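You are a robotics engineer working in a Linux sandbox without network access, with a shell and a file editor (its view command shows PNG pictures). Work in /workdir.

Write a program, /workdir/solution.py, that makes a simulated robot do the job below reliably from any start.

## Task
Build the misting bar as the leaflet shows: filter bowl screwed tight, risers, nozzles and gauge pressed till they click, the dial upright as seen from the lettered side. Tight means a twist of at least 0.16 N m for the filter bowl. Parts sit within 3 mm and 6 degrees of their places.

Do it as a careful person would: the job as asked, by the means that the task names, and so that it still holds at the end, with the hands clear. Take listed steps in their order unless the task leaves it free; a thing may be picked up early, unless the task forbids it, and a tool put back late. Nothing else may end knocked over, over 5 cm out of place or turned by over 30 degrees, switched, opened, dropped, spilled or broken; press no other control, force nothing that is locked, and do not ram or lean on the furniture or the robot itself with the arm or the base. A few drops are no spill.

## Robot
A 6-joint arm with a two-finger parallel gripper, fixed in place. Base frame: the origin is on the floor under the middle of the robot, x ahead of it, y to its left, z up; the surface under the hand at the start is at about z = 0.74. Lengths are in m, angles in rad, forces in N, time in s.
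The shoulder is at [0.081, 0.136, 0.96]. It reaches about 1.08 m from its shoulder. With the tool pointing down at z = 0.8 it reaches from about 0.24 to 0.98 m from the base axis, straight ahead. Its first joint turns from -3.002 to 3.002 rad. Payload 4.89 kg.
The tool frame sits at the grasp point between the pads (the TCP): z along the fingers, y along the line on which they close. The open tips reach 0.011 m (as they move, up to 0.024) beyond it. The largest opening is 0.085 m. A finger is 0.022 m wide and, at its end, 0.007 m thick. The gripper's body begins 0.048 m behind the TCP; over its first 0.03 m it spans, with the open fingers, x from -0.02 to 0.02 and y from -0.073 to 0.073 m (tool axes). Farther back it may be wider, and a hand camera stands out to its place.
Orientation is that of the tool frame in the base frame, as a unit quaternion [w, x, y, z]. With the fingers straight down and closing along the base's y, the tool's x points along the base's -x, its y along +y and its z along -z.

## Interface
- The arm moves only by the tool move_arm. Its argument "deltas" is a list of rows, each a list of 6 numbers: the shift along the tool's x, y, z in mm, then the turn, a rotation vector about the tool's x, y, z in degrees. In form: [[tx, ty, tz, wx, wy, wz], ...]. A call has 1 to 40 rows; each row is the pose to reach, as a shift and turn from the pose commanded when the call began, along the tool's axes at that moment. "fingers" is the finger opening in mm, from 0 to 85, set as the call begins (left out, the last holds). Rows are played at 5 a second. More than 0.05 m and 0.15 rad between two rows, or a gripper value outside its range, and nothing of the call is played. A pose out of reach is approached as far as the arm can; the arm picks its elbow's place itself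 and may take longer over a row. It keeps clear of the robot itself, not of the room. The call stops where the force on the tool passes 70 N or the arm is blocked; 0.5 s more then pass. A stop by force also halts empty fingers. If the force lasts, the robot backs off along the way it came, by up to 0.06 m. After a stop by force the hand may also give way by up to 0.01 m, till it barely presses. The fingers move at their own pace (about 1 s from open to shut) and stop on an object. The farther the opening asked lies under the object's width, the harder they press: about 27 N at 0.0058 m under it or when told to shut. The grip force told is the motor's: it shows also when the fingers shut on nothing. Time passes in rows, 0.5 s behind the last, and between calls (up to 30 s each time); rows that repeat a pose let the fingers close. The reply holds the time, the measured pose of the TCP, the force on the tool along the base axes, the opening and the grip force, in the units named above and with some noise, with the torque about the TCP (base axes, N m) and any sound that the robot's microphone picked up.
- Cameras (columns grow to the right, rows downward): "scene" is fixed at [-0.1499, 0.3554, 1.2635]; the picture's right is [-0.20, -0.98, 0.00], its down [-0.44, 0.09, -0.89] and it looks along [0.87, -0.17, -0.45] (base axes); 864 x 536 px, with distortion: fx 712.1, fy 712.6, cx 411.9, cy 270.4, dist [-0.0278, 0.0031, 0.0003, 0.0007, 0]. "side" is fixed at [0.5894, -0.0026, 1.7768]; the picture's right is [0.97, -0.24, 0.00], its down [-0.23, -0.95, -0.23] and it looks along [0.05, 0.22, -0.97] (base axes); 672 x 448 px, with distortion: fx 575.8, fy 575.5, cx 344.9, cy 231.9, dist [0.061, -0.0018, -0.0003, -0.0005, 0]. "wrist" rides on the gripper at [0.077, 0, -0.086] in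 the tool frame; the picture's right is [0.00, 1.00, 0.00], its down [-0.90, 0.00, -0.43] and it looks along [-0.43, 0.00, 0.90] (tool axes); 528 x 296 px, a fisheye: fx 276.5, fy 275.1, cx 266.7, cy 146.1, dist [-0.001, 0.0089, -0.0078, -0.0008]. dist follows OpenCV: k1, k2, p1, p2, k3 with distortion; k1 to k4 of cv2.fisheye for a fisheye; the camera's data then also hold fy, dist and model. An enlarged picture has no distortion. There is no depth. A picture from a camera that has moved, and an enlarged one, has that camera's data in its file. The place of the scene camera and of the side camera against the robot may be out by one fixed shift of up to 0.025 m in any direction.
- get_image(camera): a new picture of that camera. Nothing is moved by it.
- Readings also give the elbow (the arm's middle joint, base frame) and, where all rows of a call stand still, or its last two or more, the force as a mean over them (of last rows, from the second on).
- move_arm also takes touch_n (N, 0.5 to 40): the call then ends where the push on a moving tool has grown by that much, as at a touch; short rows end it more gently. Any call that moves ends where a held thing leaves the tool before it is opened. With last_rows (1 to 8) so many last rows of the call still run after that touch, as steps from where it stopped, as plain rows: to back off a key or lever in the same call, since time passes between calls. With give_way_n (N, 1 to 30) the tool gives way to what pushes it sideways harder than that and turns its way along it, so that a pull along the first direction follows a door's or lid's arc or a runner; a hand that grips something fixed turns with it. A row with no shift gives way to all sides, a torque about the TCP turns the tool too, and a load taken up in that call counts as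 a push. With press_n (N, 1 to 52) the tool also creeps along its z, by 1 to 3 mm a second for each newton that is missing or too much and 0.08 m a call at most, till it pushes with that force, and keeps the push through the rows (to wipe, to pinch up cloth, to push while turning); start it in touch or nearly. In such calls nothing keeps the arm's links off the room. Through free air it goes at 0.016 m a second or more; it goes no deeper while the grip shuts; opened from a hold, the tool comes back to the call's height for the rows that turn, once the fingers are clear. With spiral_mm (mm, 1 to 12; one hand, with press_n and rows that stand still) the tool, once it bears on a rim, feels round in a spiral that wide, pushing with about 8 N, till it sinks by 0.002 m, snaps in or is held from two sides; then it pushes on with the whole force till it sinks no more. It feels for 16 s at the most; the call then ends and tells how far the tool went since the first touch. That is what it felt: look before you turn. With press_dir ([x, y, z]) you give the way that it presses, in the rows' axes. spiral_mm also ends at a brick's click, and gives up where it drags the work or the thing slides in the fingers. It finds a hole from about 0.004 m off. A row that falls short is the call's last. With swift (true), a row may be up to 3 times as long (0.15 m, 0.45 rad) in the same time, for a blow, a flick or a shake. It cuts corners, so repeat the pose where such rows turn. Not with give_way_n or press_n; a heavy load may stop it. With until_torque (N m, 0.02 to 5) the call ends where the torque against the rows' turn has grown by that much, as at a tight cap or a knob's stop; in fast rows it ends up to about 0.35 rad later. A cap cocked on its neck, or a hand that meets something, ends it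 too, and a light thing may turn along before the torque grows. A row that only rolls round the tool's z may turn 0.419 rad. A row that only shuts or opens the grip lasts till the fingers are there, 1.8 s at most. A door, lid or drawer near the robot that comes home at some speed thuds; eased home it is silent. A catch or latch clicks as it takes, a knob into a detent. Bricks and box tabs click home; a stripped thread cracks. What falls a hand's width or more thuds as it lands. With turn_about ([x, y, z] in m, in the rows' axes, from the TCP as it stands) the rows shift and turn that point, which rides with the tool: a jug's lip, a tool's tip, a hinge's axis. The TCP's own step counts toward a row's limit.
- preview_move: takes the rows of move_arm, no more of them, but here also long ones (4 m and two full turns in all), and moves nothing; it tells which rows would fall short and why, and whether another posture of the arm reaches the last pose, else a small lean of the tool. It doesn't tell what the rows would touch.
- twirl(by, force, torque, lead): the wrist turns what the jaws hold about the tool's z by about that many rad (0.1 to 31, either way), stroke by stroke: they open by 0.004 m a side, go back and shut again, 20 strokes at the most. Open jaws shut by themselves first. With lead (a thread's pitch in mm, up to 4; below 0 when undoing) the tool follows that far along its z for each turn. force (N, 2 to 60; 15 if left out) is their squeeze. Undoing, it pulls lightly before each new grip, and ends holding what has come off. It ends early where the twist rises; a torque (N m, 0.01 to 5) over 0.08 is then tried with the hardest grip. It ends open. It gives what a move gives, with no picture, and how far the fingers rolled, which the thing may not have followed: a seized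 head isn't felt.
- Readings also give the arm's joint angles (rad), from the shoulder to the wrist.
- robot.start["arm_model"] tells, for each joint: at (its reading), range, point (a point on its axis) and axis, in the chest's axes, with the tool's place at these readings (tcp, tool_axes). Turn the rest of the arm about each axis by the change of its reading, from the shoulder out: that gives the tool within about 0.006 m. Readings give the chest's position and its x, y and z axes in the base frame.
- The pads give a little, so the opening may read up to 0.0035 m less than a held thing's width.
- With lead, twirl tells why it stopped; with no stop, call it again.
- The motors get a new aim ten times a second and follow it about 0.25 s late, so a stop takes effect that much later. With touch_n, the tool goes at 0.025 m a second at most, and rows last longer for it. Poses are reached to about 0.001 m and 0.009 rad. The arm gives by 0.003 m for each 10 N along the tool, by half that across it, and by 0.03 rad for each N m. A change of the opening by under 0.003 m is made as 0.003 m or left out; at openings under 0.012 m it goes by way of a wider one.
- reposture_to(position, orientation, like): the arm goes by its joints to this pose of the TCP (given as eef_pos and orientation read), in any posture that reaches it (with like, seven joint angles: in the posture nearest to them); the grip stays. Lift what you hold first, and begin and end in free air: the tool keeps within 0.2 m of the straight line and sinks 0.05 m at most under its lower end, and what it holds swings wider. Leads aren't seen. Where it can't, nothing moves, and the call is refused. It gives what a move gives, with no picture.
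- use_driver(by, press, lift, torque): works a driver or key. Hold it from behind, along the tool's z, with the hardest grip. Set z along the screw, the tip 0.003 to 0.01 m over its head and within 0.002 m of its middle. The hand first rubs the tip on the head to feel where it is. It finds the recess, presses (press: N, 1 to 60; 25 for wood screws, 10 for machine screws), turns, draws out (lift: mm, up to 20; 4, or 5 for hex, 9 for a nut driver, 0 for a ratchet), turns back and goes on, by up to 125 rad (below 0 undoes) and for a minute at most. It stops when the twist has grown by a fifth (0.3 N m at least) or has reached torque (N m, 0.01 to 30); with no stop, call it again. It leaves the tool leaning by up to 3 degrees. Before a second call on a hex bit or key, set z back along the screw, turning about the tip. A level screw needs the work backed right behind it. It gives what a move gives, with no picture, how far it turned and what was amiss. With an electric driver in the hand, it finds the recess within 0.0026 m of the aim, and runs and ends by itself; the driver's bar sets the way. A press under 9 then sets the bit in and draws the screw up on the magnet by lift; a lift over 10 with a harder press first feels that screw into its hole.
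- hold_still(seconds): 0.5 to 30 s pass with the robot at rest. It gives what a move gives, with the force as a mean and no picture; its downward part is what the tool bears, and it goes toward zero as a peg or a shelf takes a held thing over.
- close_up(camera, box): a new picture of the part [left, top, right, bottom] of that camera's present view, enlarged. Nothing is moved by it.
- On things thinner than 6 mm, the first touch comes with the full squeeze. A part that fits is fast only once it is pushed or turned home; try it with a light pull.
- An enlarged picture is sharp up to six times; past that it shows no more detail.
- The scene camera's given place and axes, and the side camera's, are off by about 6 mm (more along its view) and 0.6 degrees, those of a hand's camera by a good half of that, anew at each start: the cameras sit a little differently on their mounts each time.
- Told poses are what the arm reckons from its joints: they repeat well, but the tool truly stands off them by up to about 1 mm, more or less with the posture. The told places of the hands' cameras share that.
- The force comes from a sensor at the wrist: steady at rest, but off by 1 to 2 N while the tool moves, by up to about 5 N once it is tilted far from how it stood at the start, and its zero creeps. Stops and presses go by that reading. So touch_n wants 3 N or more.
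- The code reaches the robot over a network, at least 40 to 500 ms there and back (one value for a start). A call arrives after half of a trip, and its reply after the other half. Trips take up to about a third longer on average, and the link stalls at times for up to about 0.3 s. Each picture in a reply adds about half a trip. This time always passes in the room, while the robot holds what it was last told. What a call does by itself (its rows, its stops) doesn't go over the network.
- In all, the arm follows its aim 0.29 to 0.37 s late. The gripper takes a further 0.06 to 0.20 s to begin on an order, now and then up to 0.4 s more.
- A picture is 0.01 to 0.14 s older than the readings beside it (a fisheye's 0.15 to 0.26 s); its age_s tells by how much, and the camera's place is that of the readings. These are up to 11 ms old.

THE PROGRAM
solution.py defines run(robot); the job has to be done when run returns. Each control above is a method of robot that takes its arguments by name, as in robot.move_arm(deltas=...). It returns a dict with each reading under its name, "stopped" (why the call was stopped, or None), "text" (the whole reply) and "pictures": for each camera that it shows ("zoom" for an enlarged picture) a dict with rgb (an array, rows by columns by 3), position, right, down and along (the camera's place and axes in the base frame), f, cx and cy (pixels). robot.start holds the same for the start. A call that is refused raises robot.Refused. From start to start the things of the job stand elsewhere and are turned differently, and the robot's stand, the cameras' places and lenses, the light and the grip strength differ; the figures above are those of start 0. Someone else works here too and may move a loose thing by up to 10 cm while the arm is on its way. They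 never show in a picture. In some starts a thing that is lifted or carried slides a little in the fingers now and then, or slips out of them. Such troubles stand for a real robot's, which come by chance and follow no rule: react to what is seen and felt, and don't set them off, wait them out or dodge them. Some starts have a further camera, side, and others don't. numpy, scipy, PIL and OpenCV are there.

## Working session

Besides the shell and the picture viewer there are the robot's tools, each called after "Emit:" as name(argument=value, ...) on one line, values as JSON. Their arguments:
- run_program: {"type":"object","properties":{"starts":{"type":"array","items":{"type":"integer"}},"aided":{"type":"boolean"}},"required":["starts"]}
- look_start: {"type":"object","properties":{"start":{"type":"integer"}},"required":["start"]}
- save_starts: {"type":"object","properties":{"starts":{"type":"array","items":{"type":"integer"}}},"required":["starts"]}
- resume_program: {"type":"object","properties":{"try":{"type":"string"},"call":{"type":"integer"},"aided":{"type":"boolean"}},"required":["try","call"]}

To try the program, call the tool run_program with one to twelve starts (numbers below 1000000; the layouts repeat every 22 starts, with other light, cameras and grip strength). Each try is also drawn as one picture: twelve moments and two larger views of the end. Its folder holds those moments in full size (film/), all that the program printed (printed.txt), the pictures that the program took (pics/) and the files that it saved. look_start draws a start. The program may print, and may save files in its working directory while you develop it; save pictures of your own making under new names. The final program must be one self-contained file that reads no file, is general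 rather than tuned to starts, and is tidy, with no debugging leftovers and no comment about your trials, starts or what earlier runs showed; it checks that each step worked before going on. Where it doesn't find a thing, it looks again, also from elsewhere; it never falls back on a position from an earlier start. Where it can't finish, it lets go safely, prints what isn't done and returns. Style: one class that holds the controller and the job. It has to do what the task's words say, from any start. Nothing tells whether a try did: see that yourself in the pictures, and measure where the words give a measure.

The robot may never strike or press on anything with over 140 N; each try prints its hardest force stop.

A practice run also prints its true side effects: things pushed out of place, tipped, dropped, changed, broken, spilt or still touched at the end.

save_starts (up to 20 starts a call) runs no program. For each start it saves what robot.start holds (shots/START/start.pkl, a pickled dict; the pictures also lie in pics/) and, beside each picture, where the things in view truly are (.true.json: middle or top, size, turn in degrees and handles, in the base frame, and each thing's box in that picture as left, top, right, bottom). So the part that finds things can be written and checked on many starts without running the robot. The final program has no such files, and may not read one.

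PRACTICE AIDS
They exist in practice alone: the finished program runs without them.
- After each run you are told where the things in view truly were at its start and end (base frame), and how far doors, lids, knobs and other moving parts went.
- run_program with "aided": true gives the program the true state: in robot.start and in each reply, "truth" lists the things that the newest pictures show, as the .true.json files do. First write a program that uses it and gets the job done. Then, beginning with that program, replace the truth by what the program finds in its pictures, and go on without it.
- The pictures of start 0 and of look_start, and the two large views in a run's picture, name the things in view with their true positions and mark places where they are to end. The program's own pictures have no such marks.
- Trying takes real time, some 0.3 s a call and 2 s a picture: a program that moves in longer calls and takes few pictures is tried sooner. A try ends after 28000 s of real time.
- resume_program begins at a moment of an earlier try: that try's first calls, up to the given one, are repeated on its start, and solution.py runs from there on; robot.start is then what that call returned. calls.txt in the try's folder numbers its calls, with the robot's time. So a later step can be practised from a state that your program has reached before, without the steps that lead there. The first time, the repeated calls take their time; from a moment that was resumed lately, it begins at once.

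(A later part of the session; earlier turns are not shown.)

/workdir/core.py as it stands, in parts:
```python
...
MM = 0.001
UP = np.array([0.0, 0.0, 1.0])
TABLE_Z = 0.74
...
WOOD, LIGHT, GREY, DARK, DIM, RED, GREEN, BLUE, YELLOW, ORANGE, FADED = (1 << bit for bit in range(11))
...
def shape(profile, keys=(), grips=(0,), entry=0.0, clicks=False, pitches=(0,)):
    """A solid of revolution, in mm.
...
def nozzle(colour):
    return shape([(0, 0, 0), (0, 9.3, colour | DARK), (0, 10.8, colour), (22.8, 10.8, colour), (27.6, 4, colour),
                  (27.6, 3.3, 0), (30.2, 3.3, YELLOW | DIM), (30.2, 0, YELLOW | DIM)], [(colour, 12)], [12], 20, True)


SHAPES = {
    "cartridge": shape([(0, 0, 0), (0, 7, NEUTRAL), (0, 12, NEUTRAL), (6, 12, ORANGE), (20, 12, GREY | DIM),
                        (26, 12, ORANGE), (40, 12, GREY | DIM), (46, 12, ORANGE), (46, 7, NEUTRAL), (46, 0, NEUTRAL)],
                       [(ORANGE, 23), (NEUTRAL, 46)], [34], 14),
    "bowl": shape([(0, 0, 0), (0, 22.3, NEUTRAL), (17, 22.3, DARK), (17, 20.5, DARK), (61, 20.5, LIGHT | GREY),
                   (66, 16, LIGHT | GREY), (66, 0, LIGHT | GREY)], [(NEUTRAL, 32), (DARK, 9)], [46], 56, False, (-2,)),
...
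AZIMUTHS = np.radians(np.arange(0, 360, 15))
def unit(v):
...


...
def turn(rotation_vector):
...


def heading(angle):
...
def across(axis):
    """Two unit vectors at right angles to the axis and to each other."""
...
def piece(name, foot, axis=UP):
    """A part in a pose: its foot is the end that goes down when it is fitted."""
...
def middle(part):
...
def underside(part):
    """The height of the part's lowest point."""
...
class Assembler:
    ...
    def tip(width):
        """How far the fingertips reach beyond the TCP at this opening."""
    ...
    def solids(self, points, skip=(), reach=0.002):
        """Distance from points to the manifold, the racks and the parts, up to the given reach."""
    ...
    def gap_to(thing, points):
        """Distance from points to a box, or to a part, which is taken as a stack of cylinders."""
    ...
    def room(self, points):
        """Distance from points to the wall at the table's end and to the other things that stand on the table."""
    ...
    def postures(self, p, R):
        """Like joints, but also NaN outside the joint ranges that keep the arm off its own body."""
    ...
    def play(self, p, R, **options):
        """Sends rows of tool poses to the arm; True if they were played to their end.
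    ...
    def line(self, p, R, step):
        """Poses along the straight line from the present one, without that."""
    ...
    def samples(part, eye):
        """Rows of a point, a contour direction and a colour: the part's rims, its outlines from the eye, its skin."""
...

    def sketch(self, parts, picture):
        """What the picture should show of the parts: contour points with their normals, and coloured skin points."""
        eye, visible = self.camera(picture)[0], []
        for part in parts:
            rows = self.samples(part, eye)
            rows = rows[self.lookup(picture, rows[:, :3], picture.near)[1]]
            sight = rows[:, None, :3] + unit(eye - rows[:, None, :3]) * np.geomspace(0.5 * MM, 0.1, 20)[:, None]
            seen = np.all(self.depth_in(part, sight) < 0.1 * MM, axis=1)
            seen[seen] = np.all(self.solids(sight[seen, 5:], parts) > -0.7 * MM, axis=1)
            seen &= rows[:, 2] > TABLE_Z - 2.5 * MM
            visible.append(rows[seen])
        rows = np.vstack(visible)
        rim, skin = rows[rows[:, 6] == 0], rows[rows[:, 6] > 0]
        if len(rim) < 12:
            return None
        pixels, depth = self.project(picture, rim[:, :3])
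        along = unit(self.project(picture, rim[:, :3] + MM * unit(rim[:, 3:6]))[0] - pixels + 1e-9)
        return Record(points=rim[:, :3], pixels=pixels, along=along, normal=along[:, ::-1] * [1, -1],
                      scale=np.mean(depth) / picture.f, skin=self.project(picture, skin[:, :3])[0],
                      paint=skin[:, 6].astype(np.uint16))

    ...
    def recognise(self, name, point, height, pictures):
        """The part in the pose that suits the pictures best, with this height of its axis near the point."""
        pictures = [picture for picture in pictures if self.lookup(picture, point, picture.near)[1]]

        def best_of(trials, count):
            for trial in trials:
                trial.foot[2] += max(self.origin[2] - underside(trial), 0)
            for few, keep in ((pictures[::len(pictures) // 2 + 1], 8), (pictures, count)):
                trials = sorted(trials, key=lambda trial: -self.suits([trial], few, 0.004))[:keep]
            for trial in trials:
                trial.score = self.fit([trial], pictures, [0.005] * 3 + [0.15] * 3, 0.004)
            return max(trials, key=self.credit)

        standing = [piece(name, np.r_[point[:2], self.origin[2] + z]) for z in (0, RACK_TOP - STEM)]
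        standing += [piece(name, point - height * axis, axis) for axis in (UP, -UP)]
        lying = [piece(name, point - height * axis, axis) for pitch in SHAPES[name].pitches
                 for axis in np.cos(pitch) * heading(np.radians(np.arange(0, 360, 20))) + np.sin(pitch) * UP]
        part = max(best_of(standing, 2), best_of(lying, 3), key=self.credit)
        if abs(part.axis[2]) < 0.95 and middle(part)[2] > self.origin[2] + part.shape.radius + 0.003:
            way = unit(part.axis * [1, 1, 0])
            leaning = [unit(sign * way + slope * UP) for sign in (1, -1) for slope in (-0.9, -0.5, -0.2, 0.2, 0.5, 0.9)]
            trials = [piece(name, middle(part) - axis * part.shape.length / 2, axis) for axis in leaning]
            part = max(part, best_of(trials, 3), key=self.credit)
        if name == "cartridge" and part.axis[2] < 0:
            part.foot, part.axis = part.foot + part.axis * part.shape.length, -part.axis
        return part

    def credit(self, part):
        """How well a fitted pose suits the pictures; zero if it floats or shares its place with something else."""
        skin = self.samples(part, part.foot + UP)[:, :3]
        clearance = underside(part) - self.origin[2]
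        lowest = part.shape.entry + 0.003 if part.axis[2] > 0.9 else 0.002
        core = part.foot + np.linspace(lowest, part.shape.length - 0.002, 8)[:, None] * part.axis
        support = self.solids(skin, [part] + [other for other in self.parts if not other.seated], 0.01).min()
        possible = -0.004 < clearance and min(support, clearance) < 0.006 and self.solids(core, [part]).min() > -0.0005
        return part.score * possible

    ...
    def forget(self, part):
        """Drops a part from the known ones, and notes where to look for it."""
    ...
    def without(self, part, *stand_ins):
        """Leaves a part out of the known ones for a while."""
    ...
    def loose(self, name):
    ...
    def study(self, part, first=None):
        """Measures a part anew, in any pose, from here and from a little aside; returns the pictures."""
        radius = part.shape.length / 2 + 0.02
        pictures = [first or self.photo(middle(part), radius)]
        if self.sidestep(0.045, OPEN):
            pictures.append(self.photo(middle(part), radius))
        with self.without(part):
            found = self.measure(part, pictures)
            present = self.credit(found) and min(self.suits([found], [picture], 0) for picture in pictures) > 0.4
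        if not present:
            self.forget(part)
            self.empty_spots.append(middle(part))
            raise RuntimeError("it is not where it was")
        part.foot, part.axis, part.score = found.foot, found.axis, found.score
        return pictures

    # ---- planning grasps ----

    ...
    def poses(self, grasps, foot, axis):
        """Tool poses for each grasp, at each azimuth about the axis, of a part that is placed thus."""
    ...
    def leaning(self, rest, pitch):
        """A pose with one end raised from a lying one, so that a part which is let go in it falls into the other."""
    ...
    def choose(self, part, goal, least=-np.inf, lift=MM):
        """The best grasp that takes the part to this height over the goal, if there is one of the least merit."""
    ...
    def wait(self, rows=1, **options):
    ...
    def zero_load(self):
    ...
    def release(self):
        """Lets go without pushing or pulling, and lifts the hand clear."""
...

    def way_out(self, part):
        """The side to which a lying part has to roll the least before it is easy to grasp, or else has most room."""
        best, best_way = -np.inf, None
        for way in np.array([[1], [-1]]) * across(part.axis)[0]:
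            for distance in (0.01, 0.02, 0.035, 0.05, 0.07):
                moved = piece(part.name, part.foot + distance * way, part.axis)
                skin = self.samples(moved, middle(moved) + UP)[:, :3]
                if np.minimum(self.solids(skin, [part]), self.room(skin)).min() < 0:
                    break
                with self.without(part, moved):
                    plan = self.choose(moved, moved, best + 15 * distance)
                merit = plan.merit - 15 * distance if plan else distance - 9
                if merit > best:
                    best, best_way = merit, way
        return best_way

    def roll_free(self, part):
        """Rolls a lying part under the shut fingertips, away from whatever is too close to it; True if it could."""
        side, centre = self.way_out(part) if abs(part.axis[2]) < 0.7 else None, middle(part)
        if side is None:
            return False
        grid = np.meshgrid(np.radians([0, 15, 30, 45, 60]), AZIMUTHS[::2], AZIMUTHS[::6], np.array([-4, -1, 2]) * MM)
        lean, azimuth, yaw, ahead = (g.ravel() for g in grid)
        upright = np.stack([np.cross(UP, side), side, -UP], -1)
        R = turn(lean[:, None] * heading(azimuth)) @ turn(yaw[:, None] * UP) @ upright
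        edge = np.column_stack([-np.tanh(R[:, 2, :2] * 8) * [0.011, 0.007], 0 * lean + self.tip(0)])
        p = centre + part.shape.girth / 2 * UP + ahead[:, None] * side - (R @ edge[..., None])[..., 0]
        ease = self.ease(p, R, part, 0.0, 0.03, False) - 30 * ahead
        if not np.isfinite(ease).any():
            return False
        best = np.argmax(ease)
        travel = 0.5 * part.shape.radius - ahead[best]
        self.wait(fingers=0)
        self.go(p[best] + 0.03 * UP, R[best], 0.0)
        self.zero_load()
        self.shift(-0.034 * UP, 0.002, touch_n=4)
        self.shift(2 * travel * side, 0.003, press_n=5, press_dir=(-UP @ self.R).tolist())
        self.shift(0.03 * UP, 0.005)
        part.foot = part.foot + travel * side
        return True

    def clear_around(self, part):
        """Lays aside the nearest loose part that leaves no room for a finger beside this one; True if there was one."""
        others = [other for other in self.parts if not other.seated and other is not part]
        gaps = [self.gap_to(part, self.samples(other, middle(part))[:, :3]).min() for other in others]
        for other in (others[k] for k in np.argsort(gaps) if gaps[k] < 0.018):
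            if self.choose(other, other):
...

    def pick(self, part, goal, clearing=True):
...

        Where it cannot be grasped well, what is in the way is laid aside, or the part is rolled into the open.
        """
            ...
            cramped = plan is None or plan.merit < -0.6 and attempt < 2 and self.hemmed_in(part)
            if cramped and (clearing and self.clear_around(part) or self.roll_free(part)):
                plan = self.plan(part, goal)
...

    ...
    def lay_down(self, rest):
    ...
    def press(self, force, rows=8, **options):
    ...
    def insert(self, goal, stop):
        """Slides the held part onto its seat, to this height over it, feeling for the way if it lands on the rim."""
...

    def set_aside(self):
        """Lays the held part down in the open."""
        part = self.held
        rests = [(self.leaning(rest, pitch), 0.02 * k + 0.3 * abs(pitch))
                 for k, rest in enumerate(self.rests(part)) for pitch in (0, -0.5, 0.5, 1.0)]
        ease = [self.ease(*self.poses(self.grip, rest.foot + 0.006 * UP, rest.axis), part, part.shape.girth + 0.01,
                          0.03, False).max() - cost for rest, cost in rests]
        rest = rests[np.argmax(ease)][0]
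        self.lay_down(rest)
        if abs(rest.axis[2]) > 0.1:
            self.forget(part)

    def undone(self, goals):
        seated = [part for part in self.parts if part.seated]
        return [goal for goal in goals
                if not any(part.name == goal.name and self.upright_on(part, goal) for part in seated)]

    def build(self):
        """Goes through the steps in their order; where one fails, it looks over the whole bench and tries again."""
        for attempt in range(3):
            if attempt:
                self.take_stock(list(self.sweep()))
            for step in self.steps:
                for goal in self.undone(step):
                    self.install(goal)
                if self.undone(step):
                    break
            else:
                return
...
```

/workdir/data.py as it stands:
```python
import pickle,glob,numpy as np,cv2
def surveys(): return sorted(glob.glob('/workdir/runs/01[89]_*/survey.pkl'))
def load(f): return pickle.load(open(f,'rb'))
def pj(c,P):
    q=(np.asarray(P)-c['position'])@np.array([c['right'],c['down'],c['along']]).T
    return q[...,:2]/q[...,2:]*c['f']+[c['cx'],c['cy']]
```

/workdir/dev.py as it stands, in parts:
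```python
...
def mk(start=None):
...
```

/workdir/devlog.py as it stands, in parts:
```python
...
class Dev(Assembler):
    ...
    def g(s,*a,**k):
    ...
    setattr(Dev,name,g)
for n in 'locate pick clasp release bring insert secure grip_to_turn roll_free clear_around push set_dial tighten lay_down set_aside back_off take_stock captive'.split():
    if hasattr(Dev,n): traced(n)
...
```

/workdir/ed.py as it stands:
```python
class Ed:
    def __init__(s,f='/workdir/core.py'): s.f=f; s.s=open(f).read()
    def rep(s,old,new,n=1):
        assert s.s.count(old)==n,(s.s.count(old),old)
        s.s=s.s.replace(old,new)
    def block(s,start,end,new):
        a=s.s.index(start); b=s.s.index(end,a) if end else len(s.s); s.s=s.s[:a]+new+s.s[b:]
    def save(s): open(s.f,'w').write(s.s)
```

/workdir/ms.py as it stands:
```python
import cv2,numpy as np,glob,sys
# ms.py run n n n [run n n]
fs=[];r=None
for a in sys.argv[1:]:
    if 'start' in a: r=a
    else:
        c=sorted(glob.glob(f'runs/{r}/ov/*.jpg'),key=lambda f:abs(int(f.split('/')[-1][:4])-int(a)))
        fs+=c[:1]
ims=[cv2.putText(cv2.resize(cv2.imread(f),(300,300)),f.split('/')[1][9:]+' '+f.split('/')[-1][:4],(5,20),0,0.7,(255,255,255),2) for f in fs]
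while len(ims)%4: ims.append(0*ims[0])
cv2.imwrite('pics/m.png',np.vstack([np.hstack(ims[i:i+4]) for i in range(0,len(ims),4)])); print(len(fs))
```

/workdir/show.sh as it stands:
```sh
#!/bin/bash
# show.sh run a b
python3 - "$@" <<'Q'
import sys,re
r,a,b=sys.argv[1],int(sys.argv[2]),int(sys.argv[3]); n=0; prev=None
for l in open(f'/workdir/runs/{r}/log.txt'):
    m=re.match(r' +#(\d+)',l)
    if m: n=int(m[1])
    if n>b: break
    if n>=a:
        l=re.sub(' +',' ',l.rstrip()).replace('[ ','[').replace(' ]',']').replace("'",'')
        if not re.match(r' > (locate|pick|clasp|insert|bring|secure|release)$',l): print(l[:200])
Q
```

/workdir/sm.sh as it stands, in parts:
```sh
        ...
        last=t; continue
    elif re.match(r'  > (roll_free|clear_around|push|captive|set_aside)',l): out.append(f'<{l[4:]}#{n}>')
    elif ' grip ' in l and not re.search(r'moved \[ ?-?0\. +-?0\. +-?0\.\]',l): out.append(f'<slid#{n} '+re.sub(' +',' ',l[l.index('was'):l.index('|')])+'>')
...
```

```bash
cd /workdir; export OMP_NUM_THREADS=1; cat > t_w.py <<'E'
from dev import *
import pickle
def load(f):
    A=mk(); A.__dict__.update(pickle.load(open(f,'rb')))
    for p in A.parts+A.fittings+sum(A.steps,[]): p.shape=SHAPES[p.name]
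    return A
if __name__=='__main__':
  for f in ('runs/047_start404/ck_344.pkl','runs/047_start401/ck_498.pkl'):
    A=load(f); p=[q for q in A.loose('strainer') if abs(q.axis[2])<0.5][0]
    print(f,'end',A.table_end,'foot',(p.foot-A.origin)@A.axes,p.axis@A.axes,p.foot,[( (r.middle-A.origin)@A.axes,r.half) for r in A.racks])
    skin=A.samples(p,middle(p)+UP)[:,:3]; print(A.solids(skin,[p]).min(),A.room(skin).min())
    side=across(p.axis)[0]
    for way in (side,-side,np.cross(side,UP),-np.cross(side,UP)):
        out=[]
        for d in (0.01,0.02,0.035,0.05,0.07):
            m=piece(p.name,p.foot+d*way,p.axis); skin=A.samples(m,middle(m)+UP)[:,:3]
            with A.without(p,m): pl=A.choose(m,m)
            out.append((round(float(A.solids(skin,[p]).min()),4),round(float(A.room(skin).min()),3),pl and round(float(pl.merit),2)))
        print(np.round(way@A.axes,2),out)
E
python3 t_w.py; rm -f pics/m.png; python3 ms.py 047_start404 342 344 047_start401 500 502
```

```text
runs/047_start404/ck_344.pkl end 0.36 foot [0.36639164 0.04710453 0.00667587] [-6.32897544e-01  7.74235557e-01  3.22117500e-05] [ 0.62665175 -0.69824221  0.74599952] [(array([-0.173 , -0.13  ,  0.0115]), array([0.126 , 0.02  , 0.0115])), (array([ 0.075 , -0.13  ,  0.0115]), array([0.09  , 0.02  , 0.0115]))]
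0.002 -0.008249805692490675
[0.77 0.63 0.  ] [(0.002, -0.016, None), (0.002, -0.024, None), (0.002, -0.035, None), (0.002, -0.047, None), (0.002, -0.062, None)]
[-0.77 -0.63  0.  ] [(0.002, -0.001, None), (0.002, 0.007, None), (0.002, 0.019, -0.3), (0.002, 0.03, -0.01), (0.002, 0.046, 0.32)]
[ 0.63 -0.77  0.  ] [(0.002, -0.015, None), (0.002, -0.021, None), (0.002, -0.03, None), (0.002, -0.04, None), (0.002, -0.053, None)]
[-0.63  0.77  0.  ] [(0.002, -0.002, None), (0.002, 0.004, None), (0.002, 0.014, None), (0.002, 0.023, None), (0.002, 0.036, None)]
runs/047_start401/ck_498.pkl end 0.3630000000000001 foot [-0.0927549  -0.08628435  0.00454228] [-0.00711278 -0.99771696  0.06715857] [0.388884   0.6447692  0.74407154] [(array([-0.174 , -0.13  ,  0.0115]), array([0.126 , 0.02  , 0.0115])), (array([ 0.075 , -0.13  ,  0.0115]), array([0.09  , 0.02  , 0.0115]))]
-0.0005998980769244683 0.2370000034570694
[-1.    0.01  0.  ] [(-0.0005, 0.235, None), (-0.0005, 0.234, None), (-0.0004, 0.232, None), (-0.0003, 0.226, -1.21), (-0.0001, 0.208, -1.04)]
[ 1.   -0.01  0.  ] [(-0.0007, 0.237, None), (-0.0007, 0.238, None), (-0.0008, 0.24, None), (-0.0006, 0.242, None), (0.0019, 0.244, None)]
[0.01 1.   0.  ] [(0.002, 0.231, 0.53), (0.002, 0.219, 0.59), (0.002, 0.207, 0.48), (-0.0035, 0.189, -0.16), (-0.0049, 0.171, None)]
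[-0.01 -1.    0.  ] [(-0.01, 0.249, None), (-0.0115, 0.261, None), (-0.0115, 0.272, None), (-0.0081, 0.278, None), (0.002, 0.283, 0.6)]
4
```

View /workdir/pics/m.png

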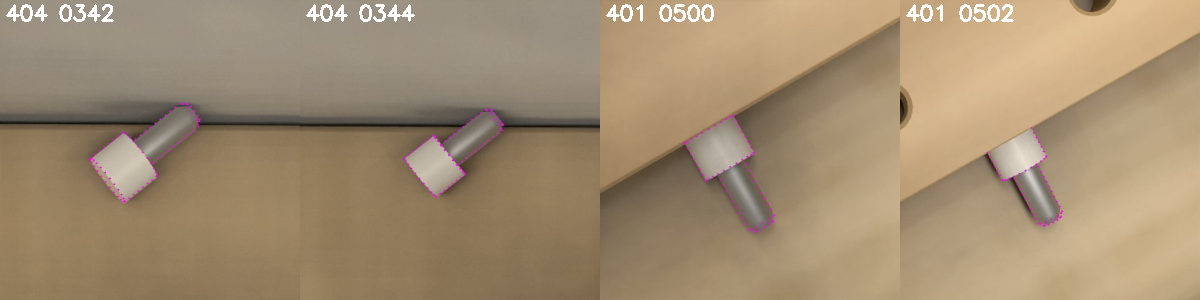

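```bash
cd /workdir; export OMP_NUM_THREADS=1; cat > e4.py <<'E'
from ed import Ed
e=Ed()
e.rep('''                  (27.6, 3.3, 0), (30.2, 3.3, YELLOW | DIM), (30.2, 0, YELLOW | DIM)], [(colour, 12)], [12], 20, True)''',
'''                  (27.6, 3.3, 0), (30.2, 3.3, YELLOW | DIM), (30.2, 0, YELLOW | DIM)],
                 [(colour, 12)], [12], 20, True, (0, -44))''')
e.rep('''        lying = [piece(name, point - height * axis, axis) for pitch in SHAPES[name].pitches
                 for axis in np.cos(pitch) * heading(np.radians(np.arange(0, 360, 20))) + np.sin(pitch) * UP]
''','''        ways = heading(np.radians(np.arange(0, 360, 10 if "riser" in name else 20)))
        lying = [piece(name, point - height * axis, axis) for pitch in SHAPES[name].pitches
                 for axis in np.cos(pitch) * ways + np.sin(pitch) * UP]
''')
e.rep('''        part.foot, part.axis, part.score = found.foot, found.axis, found.score
        return pictures
''','''        part.foot, part.axis, part.score = found.foot, found.axis, found.score
        self.table_end = max(self.table_end, np.max((self.skin(part) - self.origin) @ self.axes[:, 0]))
        return pictures
''')
e.rep('''    def sketch(self, parts, picture):''','''    def skin(self, part):
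        """Points all over the part's surface."""
        return self.samples(part, middle(part) + UP)[:, :3]

    def sketch(self, parts, picture):''')
e.rep('''        skin = self.samples(part, part.foot + UP)[:, :3]
        clearance = underside(part) - self.origin[2]
''','''        clearance = underside(part) - self.origin[2]
''')
e.rep('''        support = self.solids(skin, [part] + [other for other in self.parts if not other.seated], 0.01).min()
''','''        support = self.solids(self.skin(part), [part] + [other for other in self.parts if not other.seated], 0.01).min()
''')
e.block('    def way_out(self, part):','    def clear_around(self, part):','''    def way_out(self, part):
        """The shortest shift, across or along it, after which a lying part is easy to grasp, or else has most room."""
        def gap(trial):
            return min(self.solids(self.skin(trial), [part]).min(), self.room(self.skin(trial)).min())

        best, best_shift, side, least = -np.inf, None, across(part.axis)[0], min(gap(part) - 0.0005, 0)
        for way in (side, -side, np.cross(side, UP), np.cross(UP, side)):
            for distance in (0.01, 0.02, 0.035, 0.05, 0.07):
                moved, cost = piece(part.name, part.foot + distance * way, part.axis), 15 * distance
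                cost += 0.4 * (abs(way @ side) < 0.5)
                if gap(moved) < least:
                    break
                with self.without(part, moved):
                    plan = self.choose(moved, moved, best + cost)
                merit = plan.merit - cost if plan else distance - 9
                if merit > best:
                    best, best_shift = merit, distance * way
        return best_shift

    def coax(self, part):
        """Rolls or drags a lying part under the shut fingertips, away from what is too close; True if it could."""
        form, shift = part.shape, self.way_out(part) if abs(part.axis[2]) < 0.7 else None
        if shift is None:
            return False
        way, low, high = unit(shift), *form.bands[:2, form.bands[2] > form.girth / 2 - 0.3 * MM]
        crest = part.foot + part.axis * (low.min() + high.max()) / 2 + form.girth / 2 * UP
        grid = np.meshgrid(np.radians([0, 8, 15, 30, 45, 60]), AZIMUTHS[::2], AZIMUTHS[::6], np.array([-4, -1, 2]) * MM)
        lean, azimuth, yaw, ahead = (g.ravel() for g in grid)
        upright = np.stack([np.cross(UP, way), way, -UP], -1)
        R = turn(lean[:, None] * heading(azimuth)) @ turn(yaw[:, None] * UP) @ upright
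        edge = np.column_stack([-np.tanh(R[:, 2, :2] * 8) * [0.011, 0.007], 0 * lean + self.tip(0)])
        p = crest + ahead[:, None] * way - (R @ edge[..., None])[..., 0]
        ease = self.ease(p, R, part, 0.0, 0.03, False) - 30 * ahead
        if not np.isfinite(ease).any():
            return False
        best, rolls = np.argmax(ease), abs(way @ part.axis) < 0.5
        stroke = (form.radius - 2 * ahead[best]) * way if rolls else shift
        self.wait(fingers=0)
        self.go(p[best] + 0.03 * UP, R[best], 0.0)
        self.zero_load()
        self.shift(-0.034 * UP, 0.002, touch_n=4)
        self.shift(stroke, 0.003, press_n=5, press_dir=(-UP @ self.R).tolist())
        self.shift(0.03 * UP, 0.005)
        part.foot = part.foot + (stroke / 2 if rolls else stroke)
        return True

''')
e.rep('self.roll_free(part)','self.coax(part)')
e.rep('or the part is rolled into the open','or the part is coaxed into the open')
e.rep('self.gap_to(part, self.samples(other, middle(part))[:, :3]).min()','self.gap_to(part, self.samples(other, middle(part))[:, :3]).min()')
e.block('    def set_aside(self):','    def undone(self, goals):','''    def set_aside(self):
        """Lays the held part down in the open; one that sits too badly for that is let go where it touches down."""
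        part = self.held
        rests = [(self.leaning(rest, pitch), 0.02 * k + 0.3 * abs(pitch))
                 for k, rest in enumerate(self.rests(part)) for pitch in (0, -0.5, 0.5, 1.0)]
        ease = [self.ease(*self.poses(self.grip, rest.foot + 0.006 * UP, rest.axis), part, part.shape.girth + 0.01,
                          0.03, False).max() - cost for rest, cost in rests]
        rest = rests[np.argmax(ease)][0]
        try:
            self.lay_down(rest)
        except RuntimeError:
            if not self.held:
                raise
            self.touch_down(middle(rest))
        if abs(part.axis[2]) > 0.1 or underside(part) > TABLE_Z + 0.004:
            self.forget(part)

    def touch_down(self, spot):
        """Lowers the upright hand on a spot until the held part or the fingers reach the table, and lets go."""
        R = turn(AZIMUTHS[:, None] * UP) @ np.diag([-1.0, 1.0, -1.0])
        p = np.resize(np.r_[spot[:2], TABLE_Z + self.tip(0) + 0.003], (len(R), 3))
        best = np.argmax(self.ease(p, R, self.held, self.held.shape.girth + 0.01, 0.12, False))
        self.go(p[best] + 0.12 * UP, R[best], self.width)
        self.zero_load()
        self.play(*self.line(p[best], R[best], 0.004), touch_n=4)
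        self.release()

''')
e.save()
E
python3 e4.py && sed -i 's/grip_to_turn roll_free/grip_to_turn coax touch_down/' devlog.py && sed -i 's/(roll_free|/(coax|touch_down|/' sm.sh && awk 'length>120' core.py; python3 - <<'E'
from t_w import *
for f in ('runs/047_start404/ck_344.pkl','runs/047_start401/ck_498.pkl'):
    A=load(f); p=[q for q in A.loose('strainer') if abs(q.axis[2])<0.5][0]
    A.table_end = max(A.table_end, np.max((A.skin(p) - A.origin) @ A.axes[:, 0]))
    print(A.table_end, A.way_out(p)@A.axes)
    A.wait=A.shift=lambda *a,**k:True
    def go(p,R,w): print('go',(p-A.origin)@A.axes,np.round(A.axes.T@R,2))
    A.go=go
    print(A.coax(p))
E
```

```text
0.36824980569249066 [-0.03871178 -0.03164488  0.        ]
False
0.3630000000000001 [7.12887450e-05 9.99974589e-03 0.00000000e+00]
go [-0.09500655 -0.09896248  0.06777837] [[-0.02 -0.99 -0.13]
 [-0.97 -0.01  0.22]
 [-0.22  0.13 -0.97]]
True
```

```bash
cd /workdir; export OMP_NUM_THREADS=1; python3 - <<'E'
from t_w import *
np.set_printoptions(precision=3,suppress=True,linewidth=200)
A=load('runs/047_start404/ck_344.pkl'); part=[q for q in A.loose('strainer') if abs(q.axis[2])<0.5][0]
A.table_end = max(A.table_end, np.max((A.skin(part) - A.origin) @ A.axes[:, 0]))
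way=unit(A.way_out(part)); form=part.shape
crest = part.foot + part.axis * 0.0195 + form.girth / 2 * UP
grid = np.meshgrid(np.radians([0, 8, 15, 30, 45, 60]), AZIMUTHS[::2], AZIMUTHS[::6], np.array([-4, -1, 2]) * MM)
lean, azimuth, yaw, ahead = (g.ravel() for g in grid)
upright = np.stack([np.cross(UP, way), way, -UP], -1)
R = turn(lean[:, None] * heading(azimuth)) @ turn(yaw[:, None] * UP) @ upright
edge = np.column_stack([-np.tanh(R[:, 2, :2] * 8) * [0.011, 0.007], 0 * lean + A.tip(0)])
p = crest + ahead[:, None] * way - (R @ edge[..., None])[..., 0]
q=A.postures(p,R); ok=np.isfinite(q).all(1); print(ok.sum())
g=A.clearance(q,0.0,[part],0.005); g[~ok]=-1
for k in np.argsort(-g)[:8]: print(np.degrees([lean[k],azimuth[k],yaw[k]]),ahead[k],g[k],A.axes.T@R[k][:,2])
E
```

```text
408
[ 45. 240. 180.] 0.002 0.0005339402614170929 [ 0.353  0.613 -0.707]
[ 45. 240. 180.] -0.001 -0.0017887664098377443 [ 0.353  0.613 -0.707]
[ 45. 240. 180.] -0.004 -0.004111473081092137 [ 0.353  0.613 -0.707]
[ 45. 240. 270.] 0.002 -0.004220708234565863 [ 0.353  0.613 -0.707]
[ 45. 240. 270.] -0.001 -0.006543414905820701 [ 0.353  0.613 -0.707]
[ 45. 150.   0.] 0.002 -0.006707370787756958 [ 0.613 -0.353 -0.707]
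[ 45. 150. 180.] 0.002 -0.006707370787756958 [ 0.613 -0.353 -0.707]
[ 45. 210. 180.] 0.002 -0.007112555119776542 [ 0.612  0.354 -0.707]
```

```bash
cd /workdir; python3 - <<'E'
from ed import Ed
e=Ed()
e.rep('''np.max((self.skin(part) - self.origin) @ self.axes[:, 0]))''','''np.max((self.skin(part) - self.origin) @ self.axes[:, 0]) + 0.002)''')
e.save()
E
cat > solution.py <<'E'
import sys; sys.path.insert(0,'/workdir')
import devlog
def run(robot): devlog.run(robot,ck='/workdir/runs/047_start401/ck_498.pkl',keep=True,only=1)
E
sed -n 495,500p runs/047_start401/calls.txt | cut -c1-200; grep -n "INSTALL\|FAILED\|CHECKP" runs/047_start401/log.txt | tail -8
```

```text
495 1045.4 s move_arm
496 1047.0 s move_arm
497 1049.0 s move_arm
498 1049.2 s close_up
499 1053.7 s move_arm
500 1053.9 s close_up
579:CHECKPOINT 426
580:INSTALL strainer foot[-97.6  -0.1  92. ] ax[0. 0. 1.] sc0.00
636:CHECKPOINT 466
637:INSTALL strainer foot[ 12.6  -0.  107. ] ax[0. 0. 1.] sc0.00
662:CHECKPOINT 482
663:INSTALL strainer foot[-152.4   -0.   122. ] ax[0. 0. 1.] sc0.00
688:CHECKPOINT 498
689:INSTALL strainer foot[-42.4  -0.  137. ] ax[0. 0. 1.] sc0.00
```

Emit:
resume_program(try="047_start401", call=498, aided=true)

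```text
start 401: the program ran to its end; ended at 1681 s after 267 calls; force stops 0; side effects: none; picture: runs/048_start401/film.png
truly, at the start (base frame, m): nozzle strainer middle [0.798, 0.641, 0.752], turned -104.0 degrees; nozzle strainer middle [0.684, 0.574, 0.752], turned -176.0 degrees; nozzle strainer middle [0.677, 0.63, 0.752], turned 35.0 degrees; nozzle strainer middle [0.56, 0.652, 0.752], turned -135.0 degrees; filter cartridge middle [0.493, 0.528, 0.763], turned 114.0 degrees; blue riser middle [0.308, 0.6, 0.799], turned 0.0 degrees; blue mist nozzle middle [0.434, 0.538, 0.751], turned 57.0 degrees; red riser middle [0.204, 0.6, 0.784], turned 0.0 degrees; red mist nozzle middle [0.186, 0.694, 0.751], turned 113.0 degrees; green riser middle [0.256, 0.6, 0.807], turned 0.0 degrees; green mist nozzle middle [0.163, 0.532, 0.751], turned 117.0 degrees; yellow riser middle [0.36, 0.6, 0.792], turned 0.0 degrees; yellow mist nozzle middle [0.337, 0.505, 0.751], turned -23.0 degrees; pressure gauge middle [0.501, 0.832, 0.761], turned -25.0 degrees; filter bowl middle [0.757, 0.733, 0.762], turned 11.0 degrees
truly, at the end (base frame, m): nozzle strainer middle [0.494, 0.73, 0.859], turned -89.0 degrees; nozzle strainer middle [0.388, 0.633, 0.745], turned -177.0 degrees; nozzle strainer middle [0.329, 0.731, 0.874], turned 65.0 degrees; nozzle strainer middle [0.384, 0.73, 0.844], turned -120.0 degrees; filter cartridge middle [0.616, 0.731, 0.809], turned 130.0 degrees; blue riser middle [0.329, 0.73, 0.828], turned 106.0 degrees; blue mist nozzle middle [0.434, 0.538, 0.751], turned 57.0 degrees; red riser middle [0.384, 0.73, 0.813], turned 0.0 degrees; red mist nozzle middle [0.186, 0.694, 0.751], turned 113.0 degrees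; green riser middle [0.439, 0.73, 0.835], turned 0.0 degrees; green mist nozzle middle [0.163, 0.532, 0.751], turned 117.0 degrees; yellow riser middle [0.494, 0.73, 0.82], turned 0.0 degrees; yellow mist nozzle middle [0.337, 0.505, 0.751], turned -23.0 degrees; pressure gauge middle [0.552, 0.73, 0.799], turned 0.0 degrees; filter bowl middle [0.616, 0.73, 0.809], turned 33.0 degrees; pumice jug middle [0.059, 0.606, 0.803], turned -90.0 degrees
strainer: it is not where it was
strainer: it is nowhere to be seen
strainer: it is nowhere to be seen
strainer: it is not where it was
strainer: it is not where it was
strainer: it is not where it was
strainer: it is not where it was
strainer: it is not where it was
calls 765 pics 126 clock 1681 real 587 cpu 175
```

```bash
cd /workdir; ./show.sh 048_start401 498 600 | cut -c1-170 | head -80; rm -f pics/m.png; ls runs/048_start401/ov | head -30 | tr '\n' ' '; python3 ms.py 048_start401 500 502 509 511
```

```text
 #499 t1054 n6 {fingers: 85.0} [-69.6 -58.5 122.3] F [-0.2 0.4 -0.1] Tz 0.04 w 85.1
 #501 t1056 n3 {fingers: 85.0} [-29.9 -80.8 142.5] F [-0.5 1.1 -0.3] Tz 0.05 w 85.1
 study strainer foot[-92.7 -86.1 6.5] ax[0. -1. 0.] sc0.77 err[-0. 0.9 -0.] 90d
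 plan None 2.7s
 > clear_around
 > coax
 #503 t1064 n1 {fingers: 0.0} [-29.9 -80.8 142.5] F [-0.5 0.7 -0.4] Tz 0.06 w 0.0
 #504 t1066 n7 {fingers: 0.0} [-94.5 -99.2 68.3] F [-0.5 -0.2 0.8] Tz 0.01 w 0.0
 #505 t1070 n18 {touch_n: 4.0} [-94.4 -98.9 38.4] F [-0.5 -0.5 1.9] Tz 0.01 w 0.0 STOP 18: touch
 #506 t1072 n4 {press_n: 5.0} [-94.4 -89.1 36.7] F [-0.6 -0.4 0.6] Tz 0.01 w 0.0
 #507 t1074 n7 [-94.4 -89.1 66.8] F [-0.2 -0.6 0.4] Tz 0.01 w 0.0
 plan merit 0.72 phi 90 tilt 0 open 26 VIA strainer foot[228.1 -183. 6.] ax[-0.01 -1. 0.] sc0.00 3.9s
 #508 t1080 n3 {fingers: 85.0} [-92.8 -91.3 86.8] F [-0.3 0.2 -0.1] Tz -0.01 w 84.7
 #510 t1082 n3 {fingers: 85.0} [-137.7 -91.2 106.7] F [0.1 -0.5 -0.3] Tz 0.0 w 84.7
 study strainer foot[-92.7 -76.1 6.5] ax[0. -1. 0.] sc0.77 err[0.9 9.9 1.] 88d
 ! pick it is not where it was
 > back_off
 #512 t1087 n10 {fingers: 85.0} [-50.7 -202.3 206.9] F [-1.1 0.2 1.2] Tz -0.03 w 84.7
 #514 t1092 n21 {fingers: 85.0} [-41.1 -34.5 229.1] F [0. 0.5 -0.6] Tz 0.03 w 84.7
 #516 t1098 n20 {fingers: 85.0} [-162.8 -1.4 213.1] F [0.3 -0.1 -1.4] Tz -0.04 w 84.7
 #518 t1100 n5 {fingers: 85.0} [-71.1 -51.9 237.] F [-0.6 0.6 -0.5] Tz 0.05 w 84.7
 > take_stock
 #520 t1103 n5 {fingers: 85.0} [17.6 -126.5 335.6] F [-0.2 -0.3 0.5] Tz 0.01 w 84.7
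 #522 t1108 n18 {fingers: 85.0} [191.9 -86. 330.7] F [-0.8 -1. 1.1] Tz -0.06 w 84.7
 #524 t1111 n8 {fingers: 85.0} [81.9 -21.7 330.2] F [0.1 -1. -0.6] Tz 0.02 w 84.7
 #526 t1114 n10 {fingers: 85.0} [151.7 -201.4 293.5] F [-0.3 -0.7 1.4] Tz -0.01 w 84.7
 #528 t1119 n19 {fingers: 85.0} [-112.5 -34.8 335.2] F [0.4 -1.2 -1.3] Tz 0.0 w 84.7
 #530 t1121 n4 {fingers: 85.0} [-45.2 22. 354.9] F [-0.1 -0.9 -0.5] Tz 0.01 w 84.7
 #532 t1127 n23 {fingers: 85.0} [74.4 -182.9 284.8] F [-1.3 1. 2.4] Tz 0.1 w 84.7
 #534 t1130 n8 {fingers: 85.0} [-215.7 -202. 285.] F [-0.7 0.1 2.5] Tz 0.01 w 84.7
 #536 t1133 n9 {fingers: 85.0} [-266.8 80.6 356.7] F [-0.6 0. 1.1] Tz 0.03 w 84.7
 #538 t1137 n14 {fingers: 85.0} [-280.1 -66.3 356.7] F [-0.1 1.3 -0.6] Tz 0.06 w 84.7
 #540 t1139 n4 {fingers: 85.0} [-357.2 -51.8 343.] F [0.4 -0.7 -0.7] Tz 0.01 w 84.7
 > take_stock
 ! locate it is nowhere to be seen
 > back_off
 #542 t1152 n11 {fingers: 85.0} [17.8 -126.5 335.8] F [-0.6 0.1 0.8] Tz 0.0 w 84.7
 #544 t1156 n17 {fingers: 85.0} [192.1 -86. 330.4] F [-0.9 -0.8 1.4] Tz -0.07 w 84.7
 #546 t1159 n8 {fingers: 85.0} [81.8 -22.5 330.5] F [-0.1 -0.9 -0.6] Tz 0.01 w 84.7
 #548 t1162 n10 {fingers: 85.0} [152. -201.9 293.6] F [-0.4 -0.6 1.6] Tz -0.02 w 84.7
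 #550 t1168 n19 {fingers: 85.0} [-112. -34.4 334.3] F [0.3 -1.4 -1.2] Tz 0.02 w 84.7
 #552 t1170 n4 {fingers: 85.0} [-45.6 22.3 354.6] F [-0.2 -1.2 -0.4] Tz 0.02 w 84.7
 #554 t1175 n23 {fingers: 85.0} [74.3 -182.5 284.2] F [-1.2 1. 2.3] Tz 0.13 w 84.7
 #556 t1178 n8 {fingers: 85.0} [-215.1 -202.1 283.9] F [-0.7 -0.1 2.5] Tz -0.01 w 84.7
 #558 t1181 n9 {fingers: 85.0} [-267.3 80.4 356.5] F [-0.1 0.4 0.8] Tz 0.04 w 84.7
 #560 t1185 n14 {fingers: 85.0} [-280.5 -66.8 356.7] F [-0.4 0.7 -0.3] Tz 0.05 w 84.7
 #562 t1188 n4 {fingers: 85.0} [-357.1 -52.2 343.2] F [0.3 -0.6 -0.3] Tz 0.01 w 84.7
 > take_stock
 ! locate it is nowhere to be seen
 > back_off
 #564 t1204 n11 {fingers: 85.0} [18.3 -126.1 335.7] F [-0.7 -0.6 0.7] Tz 0.0 w 84.7
 #566 t1209 n17 {fingers: 85.0} [192.5 -85.2 331.4] F [-1.1 -1.5 1.3] Tz -0.06 w 84.7
 #568 t1212 n8 {fingers: 85.0} [81.8 -21.5 330.2] F [0.1 -0.9 -0.6] Tz 0.01 w 84.7
 #570 t1215 n10 {fingers: 85.0} [152.4 -201.2 293.3] F [-0.5 -1.1 1.4] Tz -0.01 w 84.7
 #572 t1220 n19 {fingers: 85.0} [-112.5 -34.6 335.3] F [0.5 -1.2 -1.2] Tz 0.03 w 84.7
 #574 t1222 n4 {fingers: 85.0} [-45.7 22.3 355.] F [-0.3 -0.9 -0.6] Tz 0.03 w 84.7
 #576 t1228 n23 {fingers: 85.0} [73.6 -182.7 284.8] F [-1.8 1.1 2.] Tz 0.09 w 84.7
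 #578 t1230 n8 {fingers: 85.0} [-215.8 -201.7 284.9] F [-0.9 -0.8 2.3] Tz -0.06 w 84.7
 #580 t1234 n9 {fingers: 85.0} [-267. 80.8 356.6] F [0.2 -0.1 0.6] Tz 0.04 w 84.7
 #582 t1238 n14 {fingers: 85.0} [-280.7 -66.5 357.2] F [-0.4 1. -0.2] Tz 0.05 w 84.7
 #584 t1240 n4 {fingers: 85.0} [-357.3 -51.9 342.4] F [0.2 -0.7 -0.6] Tz 0.01 w 84.7
 > take_stock
 plan None 9.5s
 #586 t1264 n18 {fingers: 85.0} [180.6 -48.7 154.] F [-0.9 -0.1 0.7] Tz 0.0 w 84.7
 #588 t1265 n3 {fingers: 85.0} [141.7 -71.1 174.3] F [-1. -0.1 0.4] Tz -0.01 w 84.7
 study strainer foot[160.6 1.9 35.4] ax[-0.24 -0.96 0.1] sc0.65 err[145.2 -8.6 -82.9] 84d
 ! pick it is not where it was
 > back_off
 #590 t1270 n14 {fingers: 85.0} [200. -123.5 207.5] F [-1.2 -0.4 1.5] Tz -0.05 w 84.7
 #592 t1276 n21 {fingers: 85.0} [168. -54.3 236.1] F [-0.3 -0.9 0.1] Tz 0.0 w 84.7
 #594 t1280 n15 {fingers: 85.0} [78.6 1.2 226.7] F [0.2 -1.4 -0.7] Tz 0.03 w 84.7
 #596 t1283 n10 {fingers: 85.0} [157.9 -52. 237.] F [-0.9 -0.7 0.2] Tz -0.02 w 84.7
 > take_stock
 #598 t1290 n22 {fingers: 85.0} [16.9 -126.4 335.5] F [-0.5 -0.3 0.4] Tz 0.01 w 84.7
 #600 t1294 n18 {fingers: 85.0} [192.2 -86.5 330.6] F [-0.9 -1.3 1.3] Tz -0.07 w 84.7
0500_study.jpg 0502_study.jpg 0502_study.pkl 0509_study.jpg 0511_study.jpg 0511_study.pkl 0587_study.jpg 0589_study.jpg 0589_study.pkl 0621_study.jpg 0623_study.jpg 0623_study.pkl 0630_study.jpg 0632_study.jpg 0632_study.pkl 0664_study.jpg 0666_study.jpg 0666_study.pkl 0673_study.jpg 0675_study.jpg 0675_study.pkl 0707_study.jpg 0709_study.jpg 0709_study.pkl 0741_study.jpg 0743_study.jpg 0743_study.pkl 4
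```

View /workdir/pics/m.png

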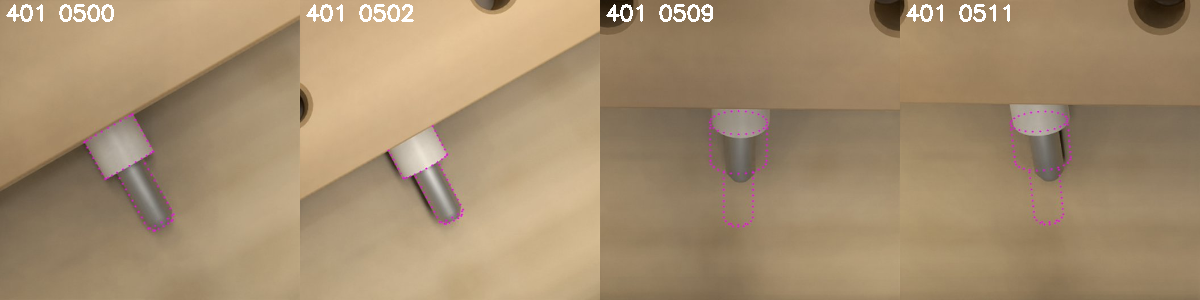

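```bash
cd /workdir; python3 - <<'E'
from ed import Ed
e=Ed()
e.rep('''        stroke = (form.radius - 2 * ahead[best]) * way if rolls else shift
''','''        stroke = (form.radius - 2 * ahead[best]) * way if rolls else shift + 0.005 * way
''')
e.rep('''        self.shift(stroke, 0.003, press_n=5, press_dir=(-UP @ self.R).tolist())
        self.shift(0.03 * UP, 0.005)
        part.foot = part.foot + (stroke / 2 if rolls else stroke)
''','''        self.press(5, 4)
        self.shift(stroke, 0.0015, press_n=5, press_dir=(-UP @ self.R).tolist())
        self.shift(0.03 * UP, 0.005)
        part.foot = part.foot + stroke / 2
''')
e.rep('''            if cramped and (clearing and self.clear_around(part) or self.coax(part)):
                plan = self.plan(part, goal)
''','''            if cramped and (clearing and self.clear_around(part) or self.coax(part)):
                plan = None
''')
e.save()
E
```

```text
(no output)
```

Emit:
resume_program(try="047_start401", call=498, aided=true)

```text
start 401: the program ran to its end; ended at 1553 s after 207 calls; force stops 0; side effects: none; picture: runs/049_start401/film.png
truly, at the start (base frame, m): nozzle strainer middle [0.798, 0.641, 0.752], turned -104.0 degrees; nozzle strainer middle [0.684, 0.574, 0.752], turned -176.0 degrees; nozzle strainer middle [0.677, 0.63, 0.752], turned 35.0 degrees; nozzle strainer middle [0.56, 0.652, 0.752], turned -135.0 degrees; filter cartridge middle [0.493, 0.528, 0.763], turned 114.0 degrees; blue riser middle [0.308, 0.6, 0.799], turned 0.0 degrees; blue mist nozzle middle [0.434, 0.538, 0.751], turned 57.0 degrees; red riser middle [0.204, 0.6, 0.784], turned 0.0 degrees; red mist nozzle middle [0.186, 0.694, 0.751], turned 113.0 degrees; green riser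 middle [0.256, 0.6, 0.807], turned 0.0 degrees; green mist nozzle middle [0.163, 0.532, 0.751], turned 117.0 degrees; yellow riser middle [0.36, 0.6, 0.792], turned 0.0 degrees; yellow mist nozzle middle [0.337, 0.505, 0.751], turned -23.0 degrees; pressure gauge middle [0.501, 0.832, 0.761], turned -25.0 degrees; filter bowl middle [0.757, 0.733, 0.762], turned 11.0 degrees
truly, at the end (base frame, m): nozzle strainer middle [0.494, 0.73, 0.859], turned -89.0 degrees; nozzle strainer middle [0.388, 0.634, 0.745], turned -178.0 degrees; nozzle strainer middle [0.329, 0.731, 0.874], turned 65.0 degrees; nozzle strainer middle [0.384, 0.73, 0.844], turned -120.0 degrees; filter cartridge middle [0.616, 0.731, 0.809], turned 130.0 degrees; blue riser middle [0.329, 0.73, 0.828], turned 106.0 degrees; blue mist nozzle middle [0.434, 0.538, 0.751], turned 57.0 degrees; red riser middle [0.384, 0.73, 0.813], turned 0.0 degrees; red mist nozzle middle [0.186, 0.694, 0.751], turned 113.0 degrees; green riser middle [0.439, 0.73, 0.835], turned 0.0 degrees; green mist nozzle middle [0.163, 0.532, 0.751], turned 117.0 degrees; yellow riser middle [0.494, 0.73, 0.82], turned 0.0 degrees; yellow mist nozzle middle [0.337, 0.505, 0.751], turned -23.0 degrees; pressure gauge middle [0.552, 0.73, 0.799], turned 0.0 degrees; filter bowl middle [0.616, 0.73, 0.809], turned 33.0 degrees; pumice jug middle [0.059, 0.606, 0.803], turned -90.0 degrees
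strainer: it is not where it was
strainer: it is not where it was
strainer: it is not where it was
strainer: it is nowhere to be seen
strainer: it is not where it was
strainer: there is no way to grasp it
strainer: there is no way to grasp it
strainer: there is no way to grasp it
calls 705 pics 100 clock 1553 real 472 cpu 149
```

```bash
cd /workdir; ./show.sh 049_start401 498 710 | cut -c1-150 | grep -v "fingers: 85" | head -90
```

```text
 study strainer foot[-92.6 -86.1 6.5] ax[-0. -1. 0.] sc0.77 err[0. 0.9 -0.] 90d
 plan None 2.6s
 > clear_around
 > coax
 #503 t1063 n1 {fingers: 0.0} [-29.7 -81.6 142.1] F [-0.8 1. -0.6] Tz 0.06 w 0.0
 #504 t1065 n7 {fingers: 0.0} [-94.9 -99.1 68.3] F [-0.1 -0.4 0.9] Tz 0.03 w 0.0
 #505 t1070 n18 {touch_n: 4.0} [-94.2 -98.8 38.3] F [-0.1 -0.4 1.9] Tz 0.03 w 0.0 STOP 18: touch
 #506 t1071 n4 {press_n: 5.0} [-94.6 -98.8 38.] F [0.1 -0.2 4.7] Tz 0.04 w 0.0
 #507 t1074 n10 {press_n: 5.0} [-94.4 -83.9 33.8] F [-0.1 -1.1 4.6] Tz 0.01 w 0.0
 #508 t1076 n7 [-94.4 -84.1 62.1] F [-0.7 -0.2 0.5] Tz -0.01 w 0.0
 study strainer foot[-92.6 -103.6 0.] ax[0. 0. 1.] sc0.68 err[1. -6.5 6.5] 79d
 plan merit 0.11 phi 0 tilt 0 open 26 0.7s
 study strainer foot[-92.6 -103.6 0.] ax[0. 0. 1.] sc0.68 err[1. -6.5 6.5] 79d
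 ! pick it is not where it was
 > back_off
 > take_stock
 > take_stock
 plan None 10.1s
 study strainer foot[159.8 1.9 37.3] ax[-0.22 -0.97 -0.03] sc0.66 err[144.7 -8.6 -82.5] 92d
 ! pick it is not where it was
 > back_off
 > take_stock
 > take_stock
 plan None 11.6s
 study strainer foot[160. 1.9 36.7] ax[-0.22 -0.98 0.03] sc0.66 err[144.9 -8.7 -82.4] 88d
 ! pick it is not where it was
 > back_off
 > take_stock
 > take_stock
 ! locate it is nowhere to be seen
 > back_off
 > take_stock
 plan None 6.7s
 study strainer foot[-567.7 -139.5 8.] ax[0.63 -0.2 0.75] sc0.61 err[-407.6 -141.9 -117.4] 42d
 ! pick it is not where it was
 > back_off
 > take_stock
 > take_stock
 plan None 1.6s
 study strainer foot[-509. -90.9 6.5] ax[0.99 0.11 0.] sc0.52 err[-344.5 -89.6 -128.] 90d
 plan None 1.8s
 > clear_around
 > coax
 ! pick there is no way to grasp it
 > back_off
 #674 t1486 n5 [-345.7 -56.7 168.5] F [-1.3 2.8 -0.2] Tz 0.39 w 84.7
 plan None 1.6s
 study strainer foot[-474.3 -113.1 11.7] ax[-0.12 0.99 -0.07] sc0.57 err[-323.2 -101.2 -123.7] 94d
 plan None 1.9s
 > clear_around
 > coax
 ! pick there is no way to grasp it
 > back_off
 #678 t1498 n5 [-379.1 -31.5 248.4] F [-1.1 2.3 0.2] Tz 0.35 w 84.7
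 plan None 2.1s
 study strainer foot[-458.5 -92.6 4.3] ax[-0.91 -0.01 0.41] sc0.54 err[-316.9 -92.6 -125.3] 66d
 plan None 2.8s
 > clear_around
 > coax
 ! pick there is no way to grasp it
 > back_off
 #683 t1514 n5 [-340.2 -66.8 208.4] F [-1.3 2.5 0.2] Tz 0.37 w 84.7
DONE strainer 1514s
 > take_stock
CHECKPOINT 705
```

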